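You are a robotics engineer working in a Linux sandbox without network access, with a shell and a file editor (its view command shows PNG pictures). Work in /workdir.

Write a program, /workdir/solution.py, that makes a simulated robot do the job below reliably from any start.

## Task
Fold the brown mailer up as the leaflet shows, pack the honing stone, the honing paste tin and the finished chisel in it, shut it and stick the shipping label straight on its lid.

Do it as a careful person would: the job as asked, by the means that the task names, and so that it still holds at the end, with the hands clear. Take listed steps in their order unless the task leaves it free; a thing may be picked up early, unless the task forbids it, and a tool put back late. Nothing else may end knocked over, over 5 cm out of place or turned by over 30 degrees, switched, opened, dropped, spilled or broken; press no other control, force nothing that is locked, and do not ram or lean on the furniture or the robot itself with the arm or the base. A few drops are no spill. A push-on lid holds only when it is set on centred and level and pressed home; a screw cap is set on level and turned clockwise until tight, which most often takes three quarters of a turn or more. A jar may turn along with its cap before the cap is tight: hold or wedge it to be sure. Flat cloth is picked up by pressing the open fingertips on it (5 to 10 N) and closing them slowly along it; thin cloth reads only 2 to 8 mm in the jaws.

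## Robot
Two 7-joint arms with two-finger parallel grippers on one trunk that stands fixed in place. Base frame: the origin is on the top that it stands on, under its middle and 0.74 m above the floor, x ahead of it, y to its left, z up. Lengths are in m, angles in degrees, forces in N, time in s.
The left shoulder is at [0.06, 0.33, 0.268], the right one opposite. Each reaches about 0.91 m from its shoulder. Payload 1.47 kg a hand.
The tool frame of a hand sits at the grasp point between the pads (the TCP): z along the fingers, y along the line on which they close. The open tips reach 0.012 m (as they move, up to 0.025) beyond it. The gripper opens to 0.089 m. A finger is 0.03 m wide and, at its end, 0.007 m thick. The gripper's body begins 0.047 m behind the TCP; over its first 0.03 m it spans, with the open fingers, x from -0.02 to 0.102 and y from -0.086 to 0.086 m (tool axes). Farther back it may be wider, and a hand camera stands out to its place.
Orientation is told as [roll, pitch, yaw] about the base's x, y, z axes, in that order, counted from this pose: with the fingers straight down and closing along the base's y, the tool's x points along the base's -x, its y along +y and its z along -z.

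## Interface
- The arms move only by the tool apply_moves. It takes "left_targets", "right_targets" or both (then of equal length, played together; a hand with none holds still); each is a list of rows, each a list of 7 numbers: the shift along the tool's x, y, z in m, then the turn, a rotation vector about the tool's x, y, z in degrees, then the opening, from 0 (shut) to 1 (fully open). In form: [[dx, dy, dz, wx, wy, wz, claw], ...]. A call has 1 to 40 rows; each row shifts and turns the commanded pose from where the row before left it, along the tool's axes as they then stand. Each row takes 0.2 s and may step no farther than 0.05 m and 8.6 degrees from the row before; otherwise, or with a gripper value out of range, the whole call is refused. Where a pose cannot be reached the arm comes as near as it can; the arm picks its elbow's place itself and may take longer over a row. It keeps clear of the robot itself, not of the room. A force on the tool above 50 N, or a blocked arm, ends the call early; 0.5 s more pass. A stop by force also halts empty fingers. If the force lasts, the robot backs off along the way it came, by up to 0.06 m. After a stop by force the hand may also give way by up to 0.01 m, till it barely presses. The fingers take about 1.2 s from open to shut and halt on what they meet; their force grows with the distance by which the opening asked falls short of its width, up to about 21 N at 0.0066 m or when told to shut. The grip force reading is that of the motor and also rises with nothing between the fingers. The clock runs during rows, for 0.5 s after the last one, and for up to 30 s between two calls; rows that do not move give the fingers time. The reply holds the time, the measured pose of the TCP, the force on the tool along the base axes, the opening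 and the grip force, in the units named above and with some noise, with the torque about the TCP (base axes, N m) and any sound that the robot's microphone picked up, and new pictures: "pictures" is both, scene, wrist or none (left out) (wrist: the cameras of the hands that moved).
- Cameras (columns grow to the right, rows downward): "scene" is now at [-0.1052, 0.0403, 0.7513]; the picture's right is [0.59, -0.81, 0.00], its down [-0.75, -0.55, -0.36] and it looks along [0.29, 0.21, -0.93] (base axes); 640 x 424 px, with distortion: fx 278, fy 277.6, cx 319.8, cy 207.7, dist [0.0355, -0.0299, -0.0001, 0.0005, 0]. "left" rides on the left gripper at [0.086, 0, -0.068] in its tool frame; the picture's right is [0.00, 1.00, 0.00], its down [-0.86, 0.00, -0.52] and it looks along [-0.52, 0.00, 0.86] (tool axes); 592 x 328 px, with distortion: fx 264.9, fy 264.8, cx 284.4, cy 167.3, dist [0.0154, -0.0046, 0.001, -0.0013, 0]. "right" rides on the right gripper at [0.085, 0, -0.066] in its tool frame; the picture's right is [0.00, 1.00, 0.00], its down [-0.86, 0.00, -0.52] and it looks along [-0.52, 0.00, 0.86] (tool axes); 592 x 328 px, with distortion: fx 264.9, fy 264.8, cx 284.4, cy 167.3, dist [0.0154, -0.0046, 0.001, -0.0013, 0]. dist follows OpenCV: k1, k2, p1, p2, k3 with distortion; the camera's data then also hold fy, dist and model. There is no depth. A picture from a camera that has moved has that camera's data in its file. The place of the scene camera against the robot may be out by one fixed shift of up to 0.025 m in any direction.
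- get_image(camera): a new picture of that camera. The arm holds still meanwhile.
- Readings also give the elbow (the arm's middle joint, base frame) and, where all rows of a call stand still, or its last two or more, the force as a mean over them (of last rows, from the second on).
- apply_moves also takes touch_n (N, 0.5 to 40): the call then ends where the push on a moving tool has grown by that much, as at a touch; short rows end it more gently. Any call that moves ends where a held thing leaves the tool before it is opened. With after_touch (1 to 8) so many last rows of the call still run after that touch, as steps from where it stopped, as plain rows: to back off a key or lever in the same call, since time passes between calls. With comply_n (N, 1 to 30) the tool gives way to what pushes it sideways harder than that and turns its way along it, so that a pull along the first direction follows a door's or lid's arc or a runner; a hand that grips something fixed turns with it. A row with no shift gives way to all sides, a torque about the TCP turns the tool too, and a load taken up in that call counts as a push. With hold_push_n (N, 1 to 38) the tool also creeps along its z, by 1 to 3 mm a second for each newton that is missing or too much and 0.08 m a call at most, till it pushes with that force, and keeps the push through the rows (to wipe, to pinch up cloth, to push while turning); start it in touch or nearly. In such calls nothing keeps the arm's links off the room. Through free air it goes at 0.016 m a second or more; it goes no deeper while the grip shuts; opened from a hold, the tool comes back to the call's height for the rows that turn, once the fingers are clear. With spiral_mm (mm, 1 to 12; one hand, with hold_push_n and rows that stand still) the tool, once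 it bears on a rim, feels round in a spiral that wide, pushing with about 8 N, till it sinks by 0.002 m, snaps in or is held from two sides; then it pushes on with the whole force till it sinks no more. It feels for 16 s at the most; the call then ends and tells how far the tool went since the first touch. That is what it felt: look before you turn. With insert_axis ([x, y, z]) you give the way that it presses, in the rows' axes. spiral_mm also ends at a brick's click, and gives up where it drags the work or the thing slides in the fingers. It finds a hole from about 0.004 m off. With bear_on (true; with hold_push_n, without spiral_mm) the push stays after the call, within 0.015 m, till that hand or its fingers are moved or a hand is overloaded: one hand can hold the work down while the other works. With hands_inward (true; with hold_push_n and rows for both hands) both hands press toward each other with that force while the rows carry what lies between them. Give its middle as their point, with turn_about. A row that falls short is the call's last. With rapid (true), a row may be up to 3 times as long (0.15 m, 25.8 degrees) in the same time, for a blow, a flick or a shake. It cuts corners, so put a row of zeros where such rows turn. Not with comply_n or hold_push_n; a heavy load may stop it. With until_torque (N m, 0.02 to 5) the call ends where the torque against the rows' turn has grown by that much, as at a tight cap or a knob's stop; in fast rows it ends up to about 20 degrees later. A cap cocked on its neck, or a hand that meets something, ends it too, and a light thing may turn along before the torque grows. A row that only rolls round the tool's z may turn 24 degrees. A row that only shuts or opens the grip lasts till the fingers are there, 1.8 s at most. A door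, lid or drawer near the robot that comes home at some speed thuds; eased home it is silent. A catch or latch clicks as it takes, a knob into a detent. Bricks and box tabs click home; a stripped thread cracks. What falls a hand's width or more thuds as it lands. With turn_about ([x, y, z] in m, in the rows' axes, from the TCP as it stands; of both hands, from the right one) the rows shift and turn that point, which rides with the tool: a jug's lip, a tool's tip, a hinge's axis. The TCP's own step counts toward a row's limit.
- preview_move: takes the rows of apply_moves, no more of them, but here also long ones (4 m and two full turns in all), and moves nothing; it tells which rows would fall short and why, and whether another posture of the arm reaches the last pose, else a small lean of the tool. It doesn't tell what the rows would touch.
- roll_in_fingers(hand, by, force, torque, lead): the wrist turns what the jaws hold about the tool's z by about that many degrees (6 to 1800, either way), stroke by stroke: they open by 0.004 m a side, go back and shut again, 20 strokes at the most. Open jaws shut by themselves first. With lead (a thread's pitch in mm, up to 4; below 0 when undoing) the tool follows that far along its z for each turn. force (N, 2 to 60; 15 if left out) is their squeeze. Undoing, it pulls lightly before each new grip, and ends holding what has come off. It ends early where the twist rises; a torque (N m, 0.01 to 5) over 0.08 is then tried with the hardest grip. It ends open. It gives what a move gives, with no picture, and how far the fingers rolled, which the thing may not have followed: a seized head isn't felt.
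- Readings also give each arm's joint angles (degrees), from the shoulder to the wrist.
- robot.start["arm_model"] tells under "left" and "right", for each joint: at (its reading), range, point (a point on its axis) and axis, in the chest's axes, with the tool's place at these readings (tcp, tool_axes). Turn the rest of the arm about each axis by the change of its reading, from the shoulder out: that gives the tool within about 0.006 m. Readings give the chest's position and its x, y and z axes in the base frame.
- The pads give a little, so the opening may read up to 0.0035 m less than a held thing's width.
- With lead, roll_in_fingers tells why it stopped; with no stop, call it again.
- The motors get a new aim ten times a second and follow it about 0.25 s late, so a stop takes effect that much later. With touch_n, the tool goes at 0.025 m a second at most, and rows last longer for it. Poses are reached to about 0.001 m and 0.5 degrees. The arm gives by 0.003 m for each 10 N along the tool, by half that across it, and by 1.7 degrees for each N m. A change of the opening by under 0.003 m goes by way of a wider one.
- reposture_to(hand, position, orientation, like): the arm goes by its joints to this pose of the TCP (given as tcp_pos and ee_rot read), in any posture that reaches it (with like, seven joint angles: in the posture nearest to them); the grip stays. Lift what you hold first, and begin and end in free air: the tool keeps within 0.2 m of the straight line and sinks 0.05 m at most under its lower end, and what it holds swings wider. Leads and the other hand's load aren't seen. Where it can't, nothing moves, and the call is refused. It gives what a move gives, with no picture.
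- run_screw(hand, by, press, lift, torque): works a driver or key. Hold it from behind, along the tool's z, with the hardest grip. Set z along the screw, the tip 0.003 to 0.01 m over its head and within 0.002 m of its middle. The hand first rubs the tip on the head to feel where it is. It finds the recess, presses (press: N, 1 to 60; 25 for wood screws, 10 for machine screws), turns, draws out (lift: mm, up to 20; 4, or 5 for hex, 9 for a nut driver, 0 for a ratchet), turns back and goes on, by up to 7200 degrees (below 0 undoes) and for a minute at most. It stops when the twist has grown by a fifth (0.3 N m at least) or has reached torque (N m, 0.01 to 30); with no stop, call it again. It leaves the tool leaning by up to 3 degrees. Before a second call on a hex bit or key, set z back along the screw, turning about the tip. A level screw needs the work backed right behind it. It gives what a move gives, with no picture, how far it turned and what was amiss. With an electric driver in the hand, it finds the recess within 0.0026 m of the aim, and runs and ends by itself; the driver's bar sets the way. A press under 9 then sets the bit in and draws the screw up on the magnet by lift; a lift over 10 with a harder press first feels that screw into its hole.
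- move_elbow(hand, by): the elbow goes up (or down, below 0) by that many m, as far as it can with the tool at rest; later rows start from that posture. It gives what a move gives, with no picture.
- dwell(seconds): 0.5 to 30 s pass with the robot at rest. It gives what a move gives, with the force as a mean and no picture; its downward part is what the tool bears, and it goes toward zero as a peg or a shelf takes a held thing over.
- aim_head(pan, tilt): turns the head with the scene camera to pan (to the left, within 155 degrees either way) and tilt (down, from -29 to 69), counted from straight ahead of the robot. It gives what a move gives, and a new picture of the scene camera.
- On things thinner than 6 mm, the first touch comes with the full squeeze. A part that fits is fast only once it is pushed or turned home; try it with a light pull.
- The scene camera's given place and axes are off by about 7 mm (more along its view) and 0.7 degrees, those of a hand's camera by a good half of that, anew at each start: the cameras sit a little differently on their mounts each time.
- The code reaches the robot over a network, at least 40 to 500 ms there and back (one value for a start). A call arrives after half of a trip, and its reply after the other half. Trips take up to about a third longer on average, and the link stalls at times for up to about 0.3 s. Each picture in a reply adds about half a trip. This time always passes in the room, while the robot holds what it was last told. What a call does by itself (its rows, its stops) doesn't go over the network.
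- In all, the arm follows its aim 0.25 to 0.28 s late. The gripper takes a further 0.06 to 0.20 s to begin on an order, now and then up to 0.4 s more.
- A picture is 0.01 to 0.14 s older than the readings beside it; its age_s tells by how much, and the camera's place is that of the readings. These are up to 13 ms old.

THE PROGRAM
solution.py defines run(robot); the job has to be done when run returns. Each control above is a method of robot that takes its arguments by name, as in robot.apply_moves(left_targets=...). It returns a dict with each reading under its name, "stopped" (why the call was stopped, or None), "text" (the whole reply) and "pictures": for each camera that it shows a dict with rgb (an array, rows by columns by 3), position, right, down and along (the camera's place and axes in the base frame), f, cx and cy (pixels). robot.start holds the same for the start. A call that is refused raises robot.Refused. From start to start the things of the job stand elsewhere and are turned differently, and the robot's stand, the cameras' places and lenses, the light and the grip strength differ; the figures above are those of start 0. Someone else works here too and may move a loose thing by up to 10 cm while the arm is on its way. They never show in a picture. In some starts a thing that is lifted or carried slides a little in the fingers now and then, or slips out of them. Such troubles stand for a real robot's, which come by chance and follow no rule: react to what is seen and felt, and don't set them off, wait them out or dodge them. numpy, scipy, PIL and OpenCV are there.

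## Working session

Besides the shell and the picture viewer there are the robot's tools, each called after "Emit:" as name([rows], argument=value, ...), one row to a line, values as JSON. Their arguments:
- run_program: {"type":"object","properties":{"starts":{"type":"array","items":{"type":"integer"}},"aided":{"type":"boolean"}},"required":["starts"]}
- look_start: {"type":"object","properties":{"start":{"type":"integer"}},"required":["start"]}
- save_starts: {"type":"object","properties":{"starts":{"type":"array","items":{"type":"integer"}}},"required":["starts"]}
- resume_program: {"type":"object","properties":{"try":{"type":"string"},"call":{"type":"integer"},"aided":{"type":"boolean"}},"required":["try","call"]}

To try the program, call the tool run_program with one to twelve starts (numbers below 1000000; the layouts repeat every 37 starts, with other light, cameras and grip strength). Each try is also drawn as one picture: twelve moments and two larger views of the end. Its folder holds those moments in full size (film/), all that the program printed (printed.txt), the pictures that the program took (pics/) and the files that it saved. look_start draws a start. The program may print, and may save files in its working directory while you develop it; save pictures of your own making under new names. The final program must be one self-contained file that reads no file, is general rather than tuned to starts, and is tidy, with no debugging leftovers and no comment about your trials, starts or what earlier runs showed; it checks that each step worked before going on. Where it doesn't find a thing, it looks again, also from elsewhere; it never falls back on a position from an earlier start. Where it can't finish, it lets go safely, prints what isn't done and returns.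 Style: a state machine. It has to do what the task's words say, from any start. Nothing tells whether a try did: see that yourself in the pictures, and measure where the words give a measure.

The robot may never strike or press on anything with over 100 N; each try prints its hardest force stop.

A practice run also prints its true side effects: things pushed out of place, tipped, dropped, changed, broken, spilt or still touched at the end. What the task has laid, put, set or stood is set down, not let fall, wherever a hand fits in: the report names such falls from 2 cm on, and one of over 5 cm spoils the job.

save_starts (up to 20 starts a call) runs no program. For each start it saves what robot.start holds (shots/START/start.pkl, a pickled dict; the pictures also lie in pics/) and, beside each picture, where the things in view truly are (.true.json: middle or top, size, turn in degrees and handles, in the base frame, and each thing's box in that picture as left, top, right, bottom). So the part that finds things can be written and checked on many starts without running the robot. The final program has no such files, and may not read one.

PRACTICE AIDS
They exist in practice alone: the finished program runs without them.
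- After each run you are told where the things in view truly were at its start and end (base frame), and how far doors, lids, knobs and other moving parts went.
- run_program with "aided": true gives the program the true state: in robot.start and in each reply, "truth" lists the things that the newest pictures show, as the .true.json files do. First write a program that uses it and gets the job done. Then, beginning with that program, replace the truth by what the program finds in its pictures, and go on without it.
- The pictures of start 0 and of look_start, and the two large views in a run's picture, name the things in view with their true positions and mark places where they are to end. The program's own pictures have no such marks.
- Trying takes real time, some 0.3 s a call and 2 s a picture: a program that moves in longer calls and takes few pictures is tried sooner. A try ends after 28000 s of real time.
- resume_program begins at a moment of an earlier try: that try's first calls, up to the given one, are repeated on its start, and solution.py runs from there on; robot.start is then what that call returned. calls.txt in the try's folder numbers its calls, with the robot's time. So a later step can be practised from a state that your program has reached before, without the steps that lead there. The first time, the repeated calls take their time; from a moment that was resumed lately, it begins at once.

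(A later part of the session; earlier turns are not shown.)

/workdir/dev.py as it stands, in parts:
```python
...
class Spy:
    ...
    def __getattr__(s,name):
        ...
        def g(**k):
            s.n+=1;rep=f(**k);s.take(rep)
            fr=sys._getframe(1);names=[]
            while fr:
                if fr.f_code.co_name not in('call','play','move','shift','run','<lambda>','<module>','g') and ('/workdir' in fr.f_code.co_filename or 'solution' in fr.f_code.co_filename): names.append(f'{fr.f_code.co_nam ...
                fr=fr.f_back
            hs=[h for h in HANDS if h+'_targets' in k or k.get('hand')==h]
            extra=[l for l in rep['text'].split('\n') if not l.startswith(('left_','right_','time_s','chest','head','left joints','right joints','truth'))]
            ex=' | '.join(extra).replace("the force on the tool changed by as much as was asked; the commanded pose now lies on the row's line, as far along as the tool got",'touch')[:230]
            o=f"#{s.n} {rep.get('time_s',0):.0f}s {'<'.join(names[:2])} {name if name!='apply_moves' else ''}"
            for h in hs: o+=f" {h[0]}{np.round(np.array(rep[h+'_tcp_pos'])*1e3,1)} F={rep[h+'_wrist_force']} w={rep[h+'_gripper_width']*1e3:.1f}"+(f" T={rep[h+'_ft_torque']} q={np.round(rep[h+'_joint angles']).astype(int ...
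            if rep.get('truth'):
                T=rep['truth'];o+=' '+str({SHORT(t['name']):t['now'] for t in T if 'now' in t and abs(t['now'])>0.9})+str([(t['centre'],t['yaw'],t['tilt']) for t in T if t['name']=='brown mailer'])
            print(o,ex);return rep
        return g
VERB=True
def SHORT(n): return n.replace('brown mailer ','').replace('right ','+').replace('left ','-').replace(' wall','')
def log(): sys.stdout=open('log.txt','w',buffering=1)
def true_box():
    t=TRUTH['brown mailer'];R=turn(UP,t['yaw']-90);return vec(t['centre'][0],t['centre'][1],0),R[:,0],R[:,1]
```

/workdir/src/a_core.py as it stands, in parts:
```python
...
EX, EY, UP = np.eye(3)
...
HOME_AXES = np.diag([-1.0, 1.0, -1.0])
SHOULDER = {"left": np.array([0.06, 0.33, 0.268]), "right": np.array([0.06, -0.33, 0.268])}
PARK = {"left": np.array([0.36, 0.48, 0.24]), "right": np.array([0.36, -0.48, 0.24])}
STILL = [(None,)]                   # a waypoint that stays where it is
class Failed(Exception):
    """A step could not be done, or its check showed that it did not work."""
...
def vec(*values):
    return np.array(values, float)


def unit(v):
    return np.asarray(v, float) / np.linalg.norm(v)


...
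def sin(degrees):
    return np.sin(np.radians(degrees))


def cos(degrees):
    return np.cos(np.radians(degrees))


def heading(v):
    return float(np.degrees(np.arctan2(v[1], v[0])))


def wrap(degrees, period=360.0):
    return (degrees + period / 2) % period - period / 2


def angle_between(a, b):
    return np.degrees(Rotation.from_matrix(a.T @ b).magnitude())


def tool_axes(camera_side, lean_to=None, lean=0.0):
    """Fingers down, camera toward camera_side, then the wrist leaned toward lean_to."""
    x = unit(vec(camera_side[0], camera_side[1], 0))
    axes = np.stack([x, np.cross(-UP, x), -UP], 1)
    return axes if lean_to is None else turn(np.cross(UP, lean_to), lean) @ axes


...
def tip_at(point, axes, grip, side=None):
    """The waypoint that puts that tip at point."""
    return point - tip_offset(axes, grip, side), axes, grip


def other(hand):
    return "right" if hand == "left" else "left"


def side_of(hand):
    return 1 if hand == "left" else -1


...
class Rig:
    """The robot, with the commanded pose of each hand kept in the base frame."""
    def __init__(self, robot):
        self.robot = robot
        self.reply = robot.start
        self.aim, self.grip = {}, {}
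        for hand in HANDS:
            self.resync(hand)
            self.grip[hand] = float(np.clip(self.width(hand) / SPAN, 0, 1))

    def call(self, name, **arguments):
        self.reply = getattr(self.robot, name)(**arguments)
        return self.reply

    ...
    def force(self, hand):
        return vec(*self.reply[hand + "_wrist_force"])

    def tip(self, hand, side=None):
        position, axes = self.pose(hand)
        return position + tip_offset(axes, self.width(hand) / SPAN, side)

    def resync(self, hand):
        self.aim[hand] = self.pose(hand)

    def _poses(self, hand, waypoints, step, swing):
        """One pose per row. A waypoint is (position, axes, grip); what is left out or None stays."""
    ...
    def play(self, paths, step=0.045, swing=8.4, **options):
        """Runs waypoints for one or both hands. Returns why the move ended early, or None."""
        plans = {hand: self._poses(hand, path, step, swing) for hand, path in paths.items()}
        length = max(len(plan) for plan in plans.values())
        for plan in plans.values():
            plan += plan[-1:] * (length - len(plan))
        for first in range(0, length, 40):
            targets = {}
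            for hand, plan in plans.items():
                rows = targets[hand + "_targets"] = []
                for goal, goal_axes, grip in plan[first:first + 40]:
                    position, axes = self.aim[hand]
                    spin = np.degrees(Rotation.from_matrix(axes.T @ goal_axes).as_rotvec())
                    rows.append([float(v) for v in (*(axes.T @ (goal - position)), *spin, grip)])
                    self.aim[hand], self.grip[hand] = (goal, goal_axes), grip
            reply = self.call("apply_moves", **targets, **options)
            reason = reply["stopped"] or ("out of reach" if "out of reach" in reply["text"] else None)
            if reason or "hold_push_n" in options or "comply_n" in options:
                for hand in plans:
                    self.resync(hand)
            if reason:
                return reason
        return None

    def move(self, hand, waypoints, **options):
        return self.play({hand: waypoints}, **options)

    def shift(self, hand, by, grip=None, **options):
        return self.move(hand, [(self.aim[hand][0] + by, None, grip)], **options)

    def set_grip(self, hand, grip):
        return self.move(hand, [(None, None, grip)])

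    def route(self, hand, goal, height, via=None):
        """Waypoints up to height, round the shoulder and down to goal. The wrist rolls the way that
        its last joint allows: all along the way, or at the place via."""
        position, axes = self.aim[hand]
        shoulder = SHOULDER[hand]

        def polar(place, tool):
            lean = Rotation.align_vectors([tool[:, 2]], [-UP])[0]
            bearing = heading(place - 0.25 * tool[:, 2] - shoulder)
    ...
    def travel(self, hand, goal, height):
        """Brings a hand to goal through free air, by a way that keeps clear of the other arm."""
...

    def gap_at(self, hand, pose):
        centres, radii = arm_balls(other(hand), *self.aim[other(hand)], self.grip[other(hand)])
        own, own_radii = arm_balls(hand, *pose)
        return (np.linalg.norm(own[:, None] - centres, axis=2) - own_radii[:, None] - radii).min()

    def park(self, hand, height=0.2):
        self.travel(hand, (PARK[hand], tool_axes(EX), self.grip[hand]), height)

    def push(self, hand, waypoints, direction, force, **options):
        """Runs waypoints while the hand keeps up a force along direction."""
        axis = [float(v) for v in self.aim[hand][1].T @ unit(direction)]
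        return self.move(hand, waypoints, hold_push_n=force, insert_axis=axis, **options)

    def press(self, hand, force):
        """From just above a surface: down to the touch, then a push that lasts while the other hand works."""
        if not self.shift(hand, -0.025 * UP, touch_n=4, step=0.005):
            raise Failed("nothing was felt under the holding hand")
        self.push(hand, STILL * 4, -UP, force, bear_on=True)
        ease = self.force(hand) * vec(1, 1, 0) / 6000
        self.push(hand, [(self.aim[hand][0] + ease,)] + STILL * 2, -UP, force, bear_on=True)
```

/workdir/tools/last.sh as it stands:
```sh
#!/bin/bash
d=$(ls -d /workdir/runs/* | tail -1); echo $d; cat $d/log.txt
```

Emit:
run_program(starts=[17], aided=true)

```text
start 17: the program crashed; ended at 29 s after 17 calls; force stops 1, the hardest at 50 N; side effects: none; picture: runs/019_start17/film.png
truly, at the start (base frame, m): brown mailer middle [0.175, 0.077, 0.002], turned 90.0 degrees; honing stone middle [0.254, -0.266, 0.009], turned -151.0 degrees; brown mailer inside top [0.171, 0.077, 0.003], turned 90.0 degrees; honing paste tin middle [0.24, -0.409, 0.009], turned -148.0 degrees; finished chisel middle [0.207, -0.193, 0.01], turned -176.0 degrees; shipping label middle [0.253, 0.489, 0.075], turned 66.0 degrees; brown mailer front wall middle [0.267, 0.077, 0.002], turned to 0.0 degrees (shut 90.0, open 0.0); brown mailer right front ear middle [0.266, 0.209, 0.002], turned to -0.0 degrees (shut 90.0, open 0.0); brown mailer left front ear middle [0.266, -0.056, 0.002], turned to -0.0 degrees (shut 90.0, open 0.0); brown mailer right outer wall middle [0.175, 0.217, 0.002], turned to 0.0 degrees (shut 90.0, open 0.0); brown mailer left inner wall middle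 [0.175, -0.133, 0.002], turned to 0.0 degrees (shut 90.0, open 0.0); brown mailer left wall top middle [0.175, -0.098, 0.002], turned to 0.0 degrees (shut 90.0, open 0.0); brown mailer right wall top middle [0.175, 0.251, 0.002], turned to 0.0 degrees (shut 90.0, open 0.0); brown mailer left outer wall middle [0.175, -0.063, 0.002], turned to 0.0 degrees (shut 90.0, open 0.0); brown mailer right inner wall middle [0.175, 0.286, 0.002], turned to 0.0 degrees (shut 90.0, open 0.0); brown mailer back wall middle [0.081, 0.077, 0.002], turned to -0.0 degrees (shut 90.0, open 0.0)
truly, at the end (base frame, m): brown mailer middle [0.171, 0.078, 0.002], turned 90.0 degrees; honing stone middle [0.254, -0.266, 0.009], turned -151.0 degrees; brown mailer inside top [0.167, 0.078, 0.003], turned 90.0 degrees; honing paste tin middle [0.24, -0.409, 0.009], turned -148.0 degrees; finished chisel middle [0.207, -0.193, 0.01], turned -176.0 degrees; shipping label middle [0.253, 0.489, 0.075], turned 66.0 degrees; brown mailer front wall middle [0.264, 0.078, 0.002], turned to 0.4 degrees (shut 90.0, open 0.0); brown mailer back wall middle [0.078, 0.078, 0.002], turned to 0.0 degrees (shut 90.0, open 0.0); brown mailer right front ear middle [0.263, 0.21, 0.002], turned to 0.0 degrees (shut 90.0, open 0.0); brown mailer right back ear middle [0.08, 0.21, 0.002], turned to 0.1 degrees (shut 90.0, open 0.0); brown mailer right outer wall middle [0.172, 0.218, 0.002], turned to 0.0 degrees (shut 90.0, open 0.0); brown mailer lid middle [-0.013, 0.078, 0.002], turned to -0.0 degrees (shut 90.0, open 0.0); brown mailer right wall top middle [0.172, 0.253, 0.002], turned to -0.0 degrees (shut 90.0, open 0.0); brown mailer left front ear middle [0.262, -0.055, 0.002], turned to -0.0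 degrees (shut 90.0, open 0.0); brown mailer right lid wing middle [-0.014, 0.199, 0.002], turned to -0.0 degrees (shut 90.0, open 0.0); brown mailer left back ear middle [0.079, -0.054, 0.002], turned to 0.0 degrees (shut 90.0, open 0.0)
truly, parts that move: brown mailer front wall turns from 90 (shut) to 0 (open) degrees: 0 at the start, 0 to 0.4 on the way, 0.4 at the end; brown mailer right front ear turns from 90 (shut) to 0 (open) degrees: -0 at the start, -0 to -0 on the way, 0 at the end; brown mailer left front ear turns from 90 (shut) to 0 (open) degrees: -0 at the start, -0 to -0 on the way, -0 at the end; brown mailer right outer wall turns from 90 (shut) to 0 (open) degrees: 0 at the start, 0 to 0 on the way, 0 at the end; brown mailer left inner wall turns from 90 (shut) to 0 (open) degrees: 0 at the start, 0 to 0 on the way, 0 at the end; brown mailer left wall top turns from 90 (shut) to 0 (open) degrees: 0 at the start, 0 to 0 on the way, 0 at the end; brown mailer right wall top turns from 90 (shut) to 0 (open) degrees: 0 at the start, 0 to 0 on the way, -0 at the end; brown mailer left outer wall turns from 90 (shut) to 0 (open) degrees: 0 at the start, 0 to 0 on the way, 0 at the end
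Traceback (most recent call last):
  File "solution.py", line 31, in run
    r.park(h,0.1)
    ~~~~~~^^^^^^^
  File "/workdir/src/a_core.py", line 240, in park
    self.travel(hand, (PARK[hand], tool_axes(EX), self.grip[hand]), height)
    ~~~~~~~~~~~^^^^^^^^^^^^^^^^^^^^^^^^^^^^^^^^^^^^^^^^^^^^^^^^^^^^^^^^^^^^
  File "/workdir/src/a_core.py", line 232, in travel
    raise Failed("the other arm is in the way")
dev.Failed: the other arm is in the way
```

```bash
cd /workdir; tools/last.sh
```

```text
/workdir/runs/019_start17
#1 3s travel:228  l[361.  480.2 242.4] F=[-0.8, -0.3, 0.1] w=40.2 T=[-0.02, -0.04, 0.0] q=[   8  -25  -28  135  -14   74 -103] {}[([0.175, 0.077, 0.002], 90.0, 0)] 
#2 7s travel:228  r[126.6 109.   40.1] F=[0.0, 0.1, -0.4] w=0.1 T=[-0.02, -0.01, -0.01] q=[ 95  14 -12 135  -6  31  -1] {}[([0.175, 0.077, 0.002], 90.0, 0)] 
#3 10s travel:228  l[287.2 109.8  41. ] F=[0.8, -0.3, 0.0] w=40.2 T=[0.0, -0.02, -0.03] q=[ 36  -3   7 156   9  32 -55] {}[([0.175, 0.077, 0.002], 90.0, 0)] 
#4 12s press:249  r[125.1 108.1  27.7] F=[-1.0, -0.1, 1.2] w=0.1 T=[0.03, 0.0, 0.01] q=[ 95  16 -11 135  -6  28  -1] {}[([0.175, 0.077, 0.002], 90.0, 0)] stopped in row 4 (right hand): touch
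#5 13s push:245<press:251  r[125.2 108.9  26.7] F=[-0.1, -10.3, 26.2] w=0.1 T=[-0.25, -0.03, 0.06] q=[ 95  16 -11 135  -6  28   0] {}[([0.175, 0.077, 0.002], 90.0, 0)] 
#6 14s push:245<press:253  r[125.3 108.8  26.7] F=[-0.2, -7.1, 26.2] w=0.1 T=[-0.24, 0.02, 0.03] q=[ 95  16 -11 135  -6  28   0] {}[([0.175, 0.078, 0.002], 90.0, 0)] 
#7 16s   l[288.1 111.   26.5] F=[-0.3, 0.3, 1.0] w=40.2 T=[0.02, -0.02, -0.03] q=[ 36   0   7 156   9  28 -55] {}[([0.175, 0.078, 0.002], 90.0, 0)] stopped in row 5 (left hand): touch
tip [ 0.0691  0.0039 -0.0012]
#8 17s push:245  l[279.  110.1  27. ] F=[0.3, 0.5, 1.1] w=40.2 T=[0.0, 0.02, 0.02] q=[ 36  -2   8 158   9  27 -54] {}[([0.171, 0.078, 0.002], 90.0, 0)] stops so far: 1, the hardest at 50 N | stopped in row 4 (right hand): the force on the tool passed its limit at 50 N (the readings are from after the stop); the commanded pose is now the measured one
tip [ 0.0602  0.003  -0.0005]
#9 19s push:245  l[253.2 110.   52.8] F=[-0.1, -0.9, -0.9] w=40.2 T=[0.01, 0.0, -0.01] q=[ 38 -10   9 161  11  33 -52] {}[([0.171, 0.078, 0.002], 90.0, 0)] stops so far: 1, the hardest at 50 N
tip [0.0362 0.0029 0.0253]
#10 20s   l[299.3 106.8  33. ] F=[-1.2, 1.1, 0.6] w=40.2 T=[-0.01, -0.05, -0.03] q=[ 32  10   3 140  18  52 -69] {}[([0.171, 0.078, 0.002], 90.0, 0)] stops so far: 1, the hardest at 50 N
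#11 21s   l[288.2 105.7  33. ] F=[0.8, -0.1, 0.4] w=40.2 T=[-0.02, 0.0, -0.01] q=[ 33   9   3 142  18  51 -68] {}[([0.171, 0.078, 0.002], 90.0, 0)] stops so far: 1, the hardest at 50 N
#12 22s   l[284.  106.9  46.4] F=[-0.1, 0.0, -0.2] w=40.2 T=[0.02, -0.01, 0.03] q=[ 33   6   4 142  18  53 -67] {}[([0.171, 0.078, 0.002], 90.0, 0)] stops so far: 1, the hardest at 50 N
#13 23s   l[270.6 107.4  58.4] F=[0.1, 0.7, 0.4] w=40.2 T=[-0.02, 0.02, 0.0] q=[ 33   3   4 145  18  54 -66] {}[([0.171, 0.078, 0.002], 90.0, 0)] stops so far: 1, the hardest at 50 N
#14 25s   l[242.8 108.1  57.3] F=[0.0, -0.7, -0.2] w=40.2 T=[0.0, 0.0, -0.02] q=[ 34  -1   6 149  20  53 -65] {}[([0.171, 0.078, 0.002], 90.0, 0)] stops so far: 1, the hardest at 50 N
#15 26s   l[259.8 107.3  51.5] F=[-0.4, 0.8, -1.4] w=17.9 T=[-0.01, 0.04, -0.01] q=[ 34   3   5 146  19  53 -66] {}[([0.171, 0.078, 0.002], 90.0, 0)] stops so far: 1, the hardest at 50 N
#16 28s set_grip:186  l[259.6 107.4  51.4] F=[0.9, -0.6, -0.1] w=0.2 T=[-0.01, -0.01, 0.0] q=[ 34   3   5 146  19  53 -66] {}[([0.171, 0.078, 0.002], 90.0, 0)] stops so far: 1, the hardest at 50 N
#17 29s   r[124.5 109.4  79.4] F=[-0.6, 0.8, -0.4] w=0.1 T=[0.0, 0.01, 0.01] q=[ 94   9 -11 134  -7  37   0] {}[([0.171, 0.078, 0.002], 90.0, 0)] stops so far: 1, the hardest at 50 N
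```

```bash
cd /workdir && python3 - <<'EOF'
s=open('dev.py').read()
s=s.replace("""if h+'_targets' in k or k.get('hand')==h]""","""if h+'_targets' in k or k.get('hand')==h or np.linalg.norm(rep.get(h+'_wrist_force',0))>2.5]""")
s=s.replace("VERB=True","VERB=[0]").replace("if VERB else","if VERB[0] else")
open('dev.py','w').write(s)
EOF
cat > solution.py <<'EOF'
import sys; sys.path.insert(0,'/workdir')
from dev import *
def run(robot):
    log();r=Rig(Spy(robot));t0=time.time()
    pic=lambda c:r.call('get_image',camera=c)
    c,X,Y=true_box()
    w='left' if c[1]>0 else 'right';h=other(w);s=side_of(w);y0=0.03*s
    RH=tool_axes(s*Y,-X,6);cam=-s*Y
    RW=tool_axes(cam,X,6);g=0.45
    H=c+0.0615*X+y0*Y+0.0015*UP;L=0.063
    r.travel(w,(PARK[w],RW,g),0.2)
    r.travel(h,tip_at(c-0.048*X+y0*Y+0.015*UP,RH,0),0.15)
    goal=tip_at(H+(L+0.006)*X+0.012*UP,RW,g,X)
    r.travel(w,goal,0.06)
    r.shift(w,-0.02*UP,touch_n=2,step=0.004);z0=r.tip(w,X)[2];print('tip',r.tip(w,X)-H)
    r.shift(h,-0.025*UP,touch_n=4,step=0.005)
    print('plain press')
    r.shift(h,-0.003*UP);r.call('dwell',seconds=1);r.shift(h,-0.002*UP);r.call('dwell',seconds=1)
    r.shift(w,-0.004*X)
    for i in range(4): r.shift(w,-0.0015*X)
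    r.shift(w,0.008*X);r.shift(h,0.008*UP)
    print('bear on')
    r.press(h,26)
    r.shift(w,-0.003*X)
    for i in range(6): r.shift(w,-0.0015*X)
    r.shift(w,0.006*X)
    for N in (4,6,8,10,12): r.push(w,STILL*4,-X,N)
    r.shift(w,0.008*X);r.shift(h,0.008*UP)
EOF
```

```text
(no output)
```

Emit:
run_program(starts=[17], aided=true)

```text
start 17: the program ran to its end; ended at 43 s after 34 calls; force stops 0; side effects: pk box is still touched; picture: runs/020_start17/film.png
truly, at the start (base frame, m): brown mailer middle [0.175, 0.077, 0.002], turned 90.0 degrees; honing stone middle [0.254, -0.266, 0.009], turned -151.0 degrees; brown mailer inside top [0.171, 0.077, 0.003], turned 90.0 degrees; honing paste tin middle [0.24, -0.409, 0.009], turned -148.0 degrees; finished chisel middle [0.207, -0.193, 0.01], turned -176.0 degrees; shipping label middle [0.253, 0.489, 0.075], turned 66.0 degrees; brown mailer front wall middle [0.267, 0.077, 0.002], turned to 0.0 degrees (shut 90.0, open 0.0); brown mailer right front ear middle [0.266, 0.209, 0.002], turned to -0.0 degrees (shut 90.0, open 0.0); brown mailer left front ear middle [0.266, -0.056, 0.002], turned to -0.0 degrees (shut 90.0, open 0.0); brown mailer right outer wall middle [0.175, 0.217, 0.002], turned to 0.0 degrees (shut 90.0, open 0.0); brown mailer left inner wall middle [0.175, -0.133, 0.002], turned to 0.0 degrees (shut 90.0, open 0.0); brown mailer left wall top middle [0.175, -0.098, 0.002], turned to 0.0 degrees (shut 90.0, open 0.0); brown mailer right wall top middle [0.175, 0.251, 0.002], turned to 0.0 degrees (shut 90.0, open 0.0); brown mailer left outer wall middle [0.175, -0.063, 0.002], turned to 0.0 degrees (shut 90.0, open 0.0); brown mailer right inner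 wall middle [0.175, 0.286, 0.002], turned to 0.0 degrees (shut 90.0, open 0.0); brown mailer back wall middle [0.081, 0.077, 0.002], turned to -0.0 degrees (shut 90.0, open 0.0)
truly, at the end (base frame, m): brown mailer middle [0.173, 0.078, 0.002], turned 89.0 degrees; honing stone middle [0.254, -0.266, 0.009], turned -151.0 degrees; brown mailer inside top [0.169, 0.078, 0.003], turned 89.0 degrees; honing paste tin middle [0.24, -0.409, 0.009], turned -148.0 degrees; finished chisel middle [0.207, -0.193, 0.01], turned -176.0 degrees; shipping label middle [0.253, 0.489, 0.075], turned 66.0 degrees; brown mailer front wall middle [0.265, 0.077, 0.002], turned to 0.4 degrees (shut 90.0, open 0.0); brown mailer back wall middle [0.079, 0.079, 0.002], turned to 0.0 degrees (shut 90.0, open 0.0); brown mailer right front ear middle [0.265, 0.21, 0.002], turned to -0.0 degrees (shut 90.0, open 0.0); brown mailer right back ear middle [0.082, 0.211, 0.002], turned to 0.0 degrees (shut 90.0, open 0.0); brown mailer right outer wall middle [0.174, 0.218, 0.002], turned to 0.0 degrees (shut 90.0, open 0.0); brown mailer lid middle [-0.012, 0.08, 0.002], turned to 0.0 degrees (shut 90.0, open 0.0); brown mailer right wall top middle [0.174, 0.253, 0.002], turned to -0.0 degrees (shut 90.0, open 0.0); brown mailer left front ear middle [0.263, -0.055, 0.002], turned to -0.0 degrees (shut 90.0, open 0.0); brown mailer right lid wing middle [-0.012, 0.2, 0.002], turned to 0.0 degrees (shut 90.0, open 0.0); brown mailer left back ear middle [0.08, -0.053, 0.002], turned to 0.0 degrees (shut 90.0, open 0.0)
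truly, parts that move: brown mailer front wall turns from 90 (shut) to 0 (open) degrees: 0 at the start, 0 to 2.4 on the way, 0.4 at the end; brown mailer right front ear turns from 90 (shut) to 0 (open) degrees: -0 at the start, -0 to -0 on the way, -0 at the end; brown mailer left front ear turns from 90 (shut) to 0 (open) degrees: -0 at the start, -0 to -0 on the way, -0 at the end; brown mailer right outer wall turns from 90 (shut) to 0 (open) degrees: 0 at the start, 0 to 0 on the way, 0 at the end; brown mailer left inner wall turns from 90 (shut) to 0 (open) degrees: 0 at the start, 0 to 0 on the way, 0 at the end; brown mailer left wall top turns from 90 (shut) to 0 (open) degrees: 0 at the start, 0 to 0 on the way, 0 at the end; brown mailer right wall top turns from 90 (shut) to 0 (open) degrees: 0 at the start, 0 to 0 on the way, -0 at the end; brown mailer left outer wall turns from 90 (shut) to 0 (open) degrees: 0 at the start, 0 to 0 on the way, 0 at the end
```

```bash
cd /workdir; tools/last.sh
```

```text
/workdir/runs/020_start17
#1 3s travel:228  l[360.9 480.3 241.8] F=[-0.7, -0.3, -0.3] w=40.2 {}[([0.175, 0.077, 0.002], 90.0, 0)] 
#2 7s travel:228  r[126.9 108.2  40.4] F=[0.4, -0.5, -0.3] w=0.0 {}[([0.175, 0.077, 0.002], 90.0, 0)] 
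#3 10s travel:228  l[287.2 109.1  40.9] F=[0.0, -0.3, -0.1] w=40.2 {}[([0.175, 0.077, 0.002], 90.0, 0)] 
#4 12s   l[287.9 108.1  26.6] F=[-0.2, 0.3, 0.1] w=40.2 {}[([0.175, 0.077, 0.002], 90.0, 0)] stopped in row 5 (left hand): touch
tip [ 0.0689  0.0011 -0.001 ]
#5 13s   r[127.3 109.2  27.6] F=[0.0, 0.7, 1.6] w=0.0 {}[([0.175, 0.077, 0.002], 90.0, 0)] stopped in row 4 (right hand): touch
plain press
#6 14s   r[127.4 109.1  27.4] F=[0.7, -1.1, 4.6] w=0.0 {}[([0.175, 0.077, 0.002], 90.0, 0)] 
#7 16s  dwell r[127.4 109.1  27.4] F=[1.1, 0.0, 5.7] w=0.0 {}[([0.175, 0.077, 0.002], 90.0, 0)] 
#8 16s   r[127.4 109.1  27.2] F=[1.0, -1.0, 7.9] w=0.0 {}[([0.175, 0.077, 0.002], 90.0, 0)] 
#9 18s  dwell r[127.4 109.1  27.2] F=[1.6, -1.3, 8.1] w=0.0 {}[([0.175, 0.077, 0.002], 90.0, 0)] 
#10 19s   l[284.2 108.   26.7] F=[0.6, -0.3, 0.2] w=40.2 r[127.4 109.1  27.2] F=[0.3, -1.3, 8.3] w=0.0 {}[([0.175, 0.077, 0.002], 90.0, 0)] 
#11 20s   l[282.9 108.6  26.6] F=[0.5, -0.2, -0.1] w=40.2 r[127.4 109.2  27.2] F=[0.2, -1.6, 8.1] w=0.0 {}[([0.175, 0.077, 0.002], 90.0, 0)] 
#12 21s   l[281.9 108.3  26.7] F=[-0.7, -0.1, -0.3] w=40.2 r[127.4 109.2  27.2] F=[-0.2, -1.4, 8.2] w=0.0 {}[([0.175, 0.077, 0.002], 90.0, 0)] 
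#13 21s   l[280.6 108.6  27. ] F=[2.9, -0.7, -0.2] w=40.4 r[127.2 109.2  27.2] F=[0.5, -1.6, 8.7] w=0.0 {}[([0.175, 0.078, 0.002], 90.0, 0)] 
#14 22s   l[280.  108.2  26.6] F=[3.0, 0.7, 1.5] w=40.8 r[127.  109.3  27.3] F=[-0.3, -0.5, 8.5] w=0.0 {}[([0.174, 0.077, 0.002], 90.0, 0)] 
#15 23s   l[285.9 108.7  27.6] F=[0.7, 0.3, -0.2] w=40.1 r[127.  109.3  27.2] F=[0.0, -1.6, 7.7] w=0.0 {}[([0.174, 0.077, 0.002], 90.0, 0)] 
#16 24s   r[127.6 106.7  30.7] F=[-0.2, -0.1, 0.0] w=0.0 {}[([0.174, 0.077, 0.002], 90.0, 0)] 
bear on
#17 25s press:249  r[127.3 106.6  27.6] F=[-0.8, -0.5, 2.0] w=0.0 {}[([0.174, 0.078, 0.002], 90.0, 0)] stopped in row 3 (right hand): touch
#18 26s push:245<press:251  r[127.1 107.3  26.8] F=[-0.3, -9.8, 26.1] w=0.0 {}[([0.174, 0.078, 0.002], 90.0, 0)] 
#19 28s push:245<press:253  r[127.1 107.3  26.8] F=[-1.8, -9.3, 27.4] w=0.0 {}[([0.174, 0.078, 0.002], 90.0, 0)] 
#20 29s   l[283.3 107.5  27. ] F=[0.2, 0.7, 0.4] w=40.1 r[127.1 107.4  26.8] F=[-0.6, -9.0, 26.7] w=0.0 {}[([0.174, 0.078, 0.002], 90.0, 0)] 
#21 29s   l[282.1 107.3  26.8] F=[-0.4, -0.8, 0.5] w=40.1 r[127.1 107.4  26.8] F=[-0.1, -9.0, 26.0] w=0.0 {}[([0.174, 0.078, 0.002], 90.0, 0)] 
#22 30s   l[281.2 108.4  26.5] F=[-0.9, -0.8, -0.2] w=40.1 r[127.1 107.4  26.8] F=[0.2, -7.8, 25.8] w=0.0 {}[([0.174, 0.078, 0.002], 90.0, 0)] 
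#23 31s   l[280.4 108.2  26.8] F=[3.1, 1.0, -0.9] w=40.4 r[127.1 107.5  26.8] F=[-1.1, -7.8, 26.6] w=0.0 {}[([0.174, 0.078, 0.002], 90.0, 0)] 
#24 32s   l[280.1 108.2  27.1] F=[5.0, 1.8, -0.2] w=41.0 r[127.1 107.5  26.8] F=[0.2, -8.3, 25.7] w=0.0 {}[([0.174, 0.078, 0.002], 90.0, 0)] 
#25 33s   l[279.5 108.3  28. ] F=[5.6, 0.9, -0.6] w=40.7 r[127.1 107.5  26.8] F=[-1.3, -8.1, 27.2] w=0.0 {'front': 1.3}[([0.174, 0.078, 0.002], 90.0, 0)] 
#26 34s   l[278.7 108.   28.1] F=[9.4, 2.7, 0.4] w=41.8 r[126.9 107.6  26.8] F=[-0.2, -8.0, 26.6] w=0.0 {'front': 1.6}[([0.174, 0.078, 0.002], 90.0, 0)] 
#27 34s   l[280.2 108.2  27.1] F=[0.5, 0.2, -0.2] w=39.9 r[126.8 107.6  26.8] F=[-0.6, -6.4, 25.3] w=0.0 {}[([0.173, 0.078, 0.002], 90.0, 0)] 
#28 36s push:245  l[279.5 108.1  27.6] F=[5.2, 1.5, -1.7] w=40.8 r[126.8 107.7  26.8] F=[-0.8, -6.9, 24.9] w=0.0 {'front': 1.0}[([0.173, 0.079, 0.002], 90.0, 0)] 
#29 37s push:245  l[279.2 108.1  27.4] F=[6.5, 2.5, 0.5] w=41.4 r[126.8 107.7  26.8] F=[-0.5, -6.1, 25.0] w=0.0 {}[([0.173, 0.079, 0.002], 90.0, 0)] 
#30 39s push:245  l[278.8 108.   28. ] F=[9.8, 3.3, 0.0] w=41.7 r[126.7 107.7  26.8] F=[-0.8, -6.5, 25.6] w=0.0 {'front': 1.5}[([0.173, 0.079, 0.002], 90.0, 0)] 
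#31 40s push:245  l[278.3 108.   28.3] F=[10.1, 3.0, -0.9] w=42.0 r[126.6 107.8  26.8] F=[-0.3, -5.6, 26.5] w=0.0 {'front': 1.8}[([0.173, 0.079, 0.002], 90.0, 0)] 
#32 42s push:245  l[277.4 107.7  29.1] F=[11.2, 3.9, -0.4] w=42.0 r[126.2 107.9  26.8] F=[-0.9, -7.3, 25.0] w=0.0 {'front': 2.4}[([0.172, 0.078, 0.002], 89.0, 0)] 
#33 42s   l[279.5 109.1  26.5] F=[-1.0, 0.3, 2.0] w=40.0 r[126.2 107.9  26.8] F=[-2.4, -5.6, 25.0] w=0.0 {}[([0.172, 0.079, 0.002], 89.0, 0)] 
#34 43s   l[279.8 109.   26.4] F=[-1.6, 1.1, 2.2] w=40.0 r[126.2 106.6  27.3] F=[-1.4, 2.5, 6.0] w=0.0 {}[([0.173, 0.078, 0.002], 89.0, 0)] 
```

```bash
cd /workdir
python3 - <<'EOF'
s=open('src/a_core.py').read()
s=s.replace('''        self.aim, self.grip = {}, {}
''','''        self.aim, self.grip = {}, {}
        self.loaded = set()         # hands whose commanded pose has crept away in a force-controlled move
''')
s=s.replace('''            if reason or "hold_push_n" in options or "comply_n" in options:
                for hand in plans:
                    self.resync(hand)
''','''            for hand in plans:
                if "hold_push_n" in options:
                    self.loaded.add(hand)
                if reason or hand in self.loaded:
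                    self.resync(hand)
                if "hold_push_n" not in options:
                    self.loaded.discard(hand)
''')
s=s.replace('''        self.push(hand, STILL * 4, -UP, force, bear_on=True)
        ease = self.force(hand) * vec(1, 1, 0) / 6000
        self.push(hand, [(self.aim[hand][0] + ease,)] + STILL * 2, -UP, force, bear_on=True)
''','''        self.push(hand, STILL * 5, -UP, force, bear_on=True)
''')
a=s.index('    def route(self');b=s.index('    def gap_at(self')
s=s[:a]+'''    def route(self, hand, goal, height, vias=()):
        """Waypoints up to height, round the shoulder and down to goal. The wrist rolls the way that
        its last joint allows: all along the way, or between the two places vias."""
        position, axes = self.aim[hand]
        shoulder = SHOULDER[hand]

        def polar(place, tool):
            lean = Rotation.align_vectors([tool[:, 2]], [-UP])[0]
            bearing = heading(place - 0.25 * tool[:, 2] - shoulder)
            roll = wrap(bearing - heading(lean.inv().apply(tool[:, 0])))
            return vec(np.hypot(*(place - shoulder)[:2]), heading(place - shoulder), max(place[2], height),
                       *lean.as_rotvec(), bearing, roll)

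        def pose(radius, azimuth, z, lean_x, lean_y, lean_z, bearing, roll):
            place = vec(shoulder[0] + radius * cos(azimuth), shoulder[1] + radius * sin(azimuth), z)
            upright = tool_axes((cos(bearing - roll), sin(bearing - roll)))
            return place, Rotation.from_rotvec((lean_x, lean_y, lean_z)).as_matrix() @ upright

        stops = [polar(position, axes), polar(*goal[:2])]
        joint = -side_of(hand) * self.reply[hand + "_joint angles"][6]
        if abs(stops[0][7]) > 120 and abs(joint) > 120:
            stops[0][7] = joint + wrap(stops[0][7] - joint)
        stops[1:1] = [np.r_[polar(via, HOME_AXES)[:7], stop[7]] for via, stop in zip(vias, stops)]
        path = [(*pose(*stops[0]), self.grip[hand])] if position[2] < height - 0.002 else []
        for first, last in zip(stops, stops[1:]):
            (p, a), (q, b) = pose(*first), pose(*last)
            roll = abs(last[7] - first[7] - last[6] + first[6]) + np.degrees(np.linalg.norm((last - first)[3:6])) / 2
            rows = int(np.ceil(max(np.linalg.norm(q - p) / 0.042, roll / 8, angle_between(a, b) / 8, 1)))
            path += [(*pose(*(first + (last - first) * part / rows)), goal[2]) for part in range(1, rows + 1)]
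        return path + [goal]

    def travel(self, hand, goal, height):
        """Brings a hand to goal through free air, by a way that keeps clear of the other arm and the trunk."""
        start, end = self.aim[hand][0], goal[0]
        near_start, near_end = (SHOULDER[hand] * vec(1, 1, 0) + 0.28 * unit((p - SHOULDER[hand]) * vec(1, 1, 0))
                                for p in (start, end))
        ends = min(self.gap_at(hand, (*self.aim[hand], self.grip[hand])), self.gap_at(hand, goal))
        for rise in (0, 0.1):
            for vias in ((), (start, start), (end, end), (near_start, end), (start, near_end),
                         (near_start, near_end), (PARK[hand], PARK[hand])):
                path = self.route(hand, goal, height + rise, vias)
                if all(self.gap_at(hand, pose) >= min(ends - 0.005, 0.02) for pose in self._poses(hand, path, 0.03, 12)):
                    reason = self.move(hand, path)
                    if reason:
                        raise Failed("a hand did not get to its place: " + reason)
                    return
        raise Failed("the other arm is in the way")

'''+s[b:]
open('src/a_core.py','w').write(s)
EOF
cat > solution.py <<'EOF'
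import sys; sys.path.insert(0,'/workdir')
from dev import *
def run(robot):
    log();r=Rig(Spy(robot));t0=time.time()
    pic=lambda c:r.call('get_image',camera=c)
    c,X,Y=true_box()
    w='left' if c[1]>0 else 'right';h=other(w);s=side_of(w);y0=0.03*s
    RH=tool_axes(s*Y,-X,6);cam=-s*Y
    RW=tool_axes(cam,X,6);g=0.45
    H=c+0.0615*X+y0*Y+0.0015*UP;L=0.063
    r.travel(w,(PARK[w],RW,g),0.2)
    r.travel(h,tip_at(c-0.048*X+y0*Y+0.015*UP,RH,0),0.15)
    goal=tip_at(H+(L+0.006)*X+0.012*UP,RW,g,X)
    r.travel(w,goal,0.06)
    r.press(h,19)
    r.shift(w,-0.02*UP,touch_n=2,step=0.004);z0=r.tip(w,X)[2];print('tip',r.tip(w,X)-H)
    N=10
    r.push(w,[(r.aim[w][0]-X*0.003-UP*0.001,)]+STILL*5,-X,N);print('tip',r.tip(w,X)-H)
    arc=lambda a,rad:rad*(X*cos(a)+UP*sin(a))
    p=r.aim[w][0];H=H+X*((r.tip(w,X)-H)@X-L+0.001)
    r.push(w,[(p+arc(a,L-.001)-arc(0,L-.001),) for a in np.linspace(0,28,5)[1:]],-arc(12,1),N);print('tip',r.tip(w,X)-H)
    R2=tool_axes(cam,X,25)
    lo=H+UP*(z0+0.003-H[2])
    r.shift(w,0.025*X-0.008*UP)
    r.move(w,[tip_at(lo+X*(L+0.008),R2,g,X)])
    def under(a,d): return tip_at(H+arc(a,L)+arc(a-90,0.0015)+d*R2[:,2],R2,g,X)
    r.move(w,[tip_at(lo+X*(L-0.003),R2,g,X)]+STILL,step=0.005)
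    for ws in ([under(14,0.007),under(22,0.008)],[under(30,0.010),under(40,0.014)],[under(50,0.021),under(58,0.028),under(63,0.033)]): r.move(w,ws,step=0.01)
    def held(a,g=0,rad=0.030): return tip_at(H+arc(a,rad),tool_axes(cam,X,90-a),g)
    r.move(w,[held(65,0.2)],step=0.004);r.set_grip(w,0)
    r.shift(h,0.05*UP)
    r.park(h,0.1)
    r.move(w,[held(a) for a in (70,75,80,85)])
    d=vec(0.33-c[0],0,0)
    if d[0]>0.02:
        r.shift(w,d,step=0.015);H=H+d;pic('scene')
    a0=85;VERB[0]=1
    for A in (110,125,135,145):
        r.move(w,[held(a) for a in np.linspace(a0,A,int(abs(A-a0)/5)+2)[1:]]+STILL*2);pic(w)
        a1=A-50
        r.move(w,[held(a) for a in np.linspace(A,a1,10)[1:]]+STILL*2)
        r.set_grip(w,0.7);pic(w)
        r.set_grip(w,0);a0=a1
    r.set_grip(w,0.5);r.shift(w,0.1*UP);pic('scene')
    r.travel(w,(vec(0.3,0.33,0.2),tool_axes(EX),1),0.2)
    r.travel(h,(vec(0.33,-0.1,0.25),tool_axes(EX,EX,35),1),0.2);pic(h)
    r.travel(h,(vec(0.2,-0.18,0.25),tool_axes(vec(1,-1,0),vec(1,-1,0),25),1),0.2);pic(h)
    print(time.time()-t0)
EOF
```

```text
(no output)
```

Emit:
run_program(starts=[17], aided=true)

```text
start 17: the program crashed; ended at 84 s after 48 calls; force stops 0; side effects: none; picture: runs/021_start17/film.png
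truly, at the start (base frame, m): brown mailer middle [0.175, 0.077, 0.002], turned 90.0 degrees; honing stone middle [0.254, -0.266, 0.009], turned -151.0 degrees; brown mailer inside top [0.171, 0.077, 0.003], turned 90.0 degrees; honing paste tin middle [0.24, -0.409, 0.009], turned -148.0 degrees; finished chisel middle [0.207, -0.193, 0.01], turned -176.0 degrees; shipping label middle [0.253, 0.489, 0.075], turned 66.0 degrees; brown mailer front wall middle [0.267, 0.077, 0.002], turned to 0.0 degrees (shut 90.0, open 0.0); brown mailer right front ear middle [0.266, 0.209, 0.002], turned to -0.0 degrees (shut 90.0, open 0.0); brown mailer left front ear middle [0.266, -0.056, 0.002], turned to -0.0 degrees (shut 90.0, open 0.0); brown mailer right outer wall middle [0.175, 0.217, 0.002], turned to 0.0 degrees (shut 90.0, open 0.0); brown mailer left inner wall middle [0.175, -0.133, 0.002], turned to 0.0 degrees (shut 90.0, open 0.0); brown mailer left wall top middle [0.175, -0.098, 0.002], turned to 0.0 degrees (shut 90.0, open 0.0); brown mailer right wall top middle [0.175, 0.251, 0.002], turned to 0.0 degrees (shut 90.0, open 0.0); brown mailer left outer wall middle [0.175, -0.063, 0.002], turned to 0.0 degrees (shut 90.0, open 0.0); brown mailer right inner wall middle [0.175, 0.286, 0.002], turned to 0.0 degrees (shut 90.0, open 0.0); brown mailer back wall middle [0.081, 0.077, 0.002], turned to -0.0 degrees (shut 90.0, open 0.0)
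truly, at the end (base frame, m): brown mailer middle [0.17, 0.079, 0.002], turned 89.0 degrees; honing stone middle [0.254, -0.266, 0.009], turned -151.0 degrees; brown mailer inside top [0.166, 0.079, 0.003], turned 89.0 degrees; honing paste tin middle [0.24, -0.409, 0.009], turned -148.0 degrees; finished chisel middle [0.207, -0.193, 0.01], turned -176.0 degrees; shipping label middle [0.253, 0.489, 0.075], turned 66.0 degrees; brown mailer front wall middle [0.263, 0.078, 0.002], turned to 0.3 degrees (shut 90.0, open 0.0); brown mailer right front ear middle [0.264, 0.21, 0.002], turned to -0.0 degrees (shut 90.0, open 0.0); brown mailer left front ear middle [0.26, -0.055, 0.002], turned to -0.0 degrees (shut 90.0, open 0.0); brown mailer right outer wall middle [0.172, 0.219, 0.002], turned to 0.2 degrees (shut 90.0, open 0.0); brown mailer right wall top middle [0.172, 0.254, 0.002], turned to -0.0 degrees (shut 90.0, open 0.0); brown mailer left outer wall middle [0.168, -0.061, 0.002], turned to 0.1 degrees (shut 90.0, open 0.0); brown mailer right inner wall middle [0.173, 0.288, 0.002], turned to -0.0 degrees (shut 90.0, open 0.0); brown mailer left wall top middle [0.168, -0.096, 0.002], turned to -0.0 degrees (shut 90.0, open 0.0); brown mailer back wall middle [0.077, 0.08, 0.002], turned to 0.0 degrees (shut 90.0, open 0.0); brown mailer left inner wall middle [0.168, -0.13, 0.002], turned to -0.0 degrees (shut 90.0, open 0.0)
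truly, parts that move: brown mailer front wall turns from 90 (shut) to 0 (open) degrees: 0 at the start, 0 to 15.8 on the way, 0.3 at the end; brown mailer right front ear turns from 90 (shut) to 0 (open) degrees: -0 at the start, -0 to -0 on the way, -0 at the end; brown mailer left front ear turns from 90 (shut) to 0 (open) degrees: -0 at the start, -0 to -0 on the way, -0 at the end; brown mailer right outer wall turns from 90 (shut) to 0 (open) degrees: 0 at the start, 0 to 0.6 on the way, 0.2 at the end; brown mailer left inner wall turns from 90 (shut) to 0 (open) degrees: 0 at the start, 0 to 0 on the way, -0 at the end; brown mailer left wall top turns from 90 (shut) to 0 (open) degrees: 0 at the start, 0 to 0 on the way, -0 at the end; brown mailer right wall top turns from 90 (shut) to 0 (open) degrees: 0 at the start, 0 to 0 on the way, -0 at the end; brown mailer left outer wall turns from 90 (shut) to 0 (open) degrees: 0 at the start, 0 to 0.1 on the way, 0.1 at the end
Traceback (most recent call last):
  File "solution.py", line 45, in run
    r.travel(w,(vec(0.3,0.33,0.2),tool_axes(EX),1),0.2)
    ~~~~~~~~^^^^^^^^^^^^^^^^^^^^^^^^^^^^^^^^^^^^^^^^^^^
  File "/workdir/src/a_core.py", line 233, in travel
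    path = self.route(hand, goal, height + rise, vias)
  File "/workdir/src/a_core.py", line 212, in route
    joint = -side_of(hand) * self.reply[hand + "_joint angles"][6]
                             ~~~~~~~~~~^^^^^^^^^^^^^^^^^^^^^^^^
KeyError: 'left_joint angles'
```

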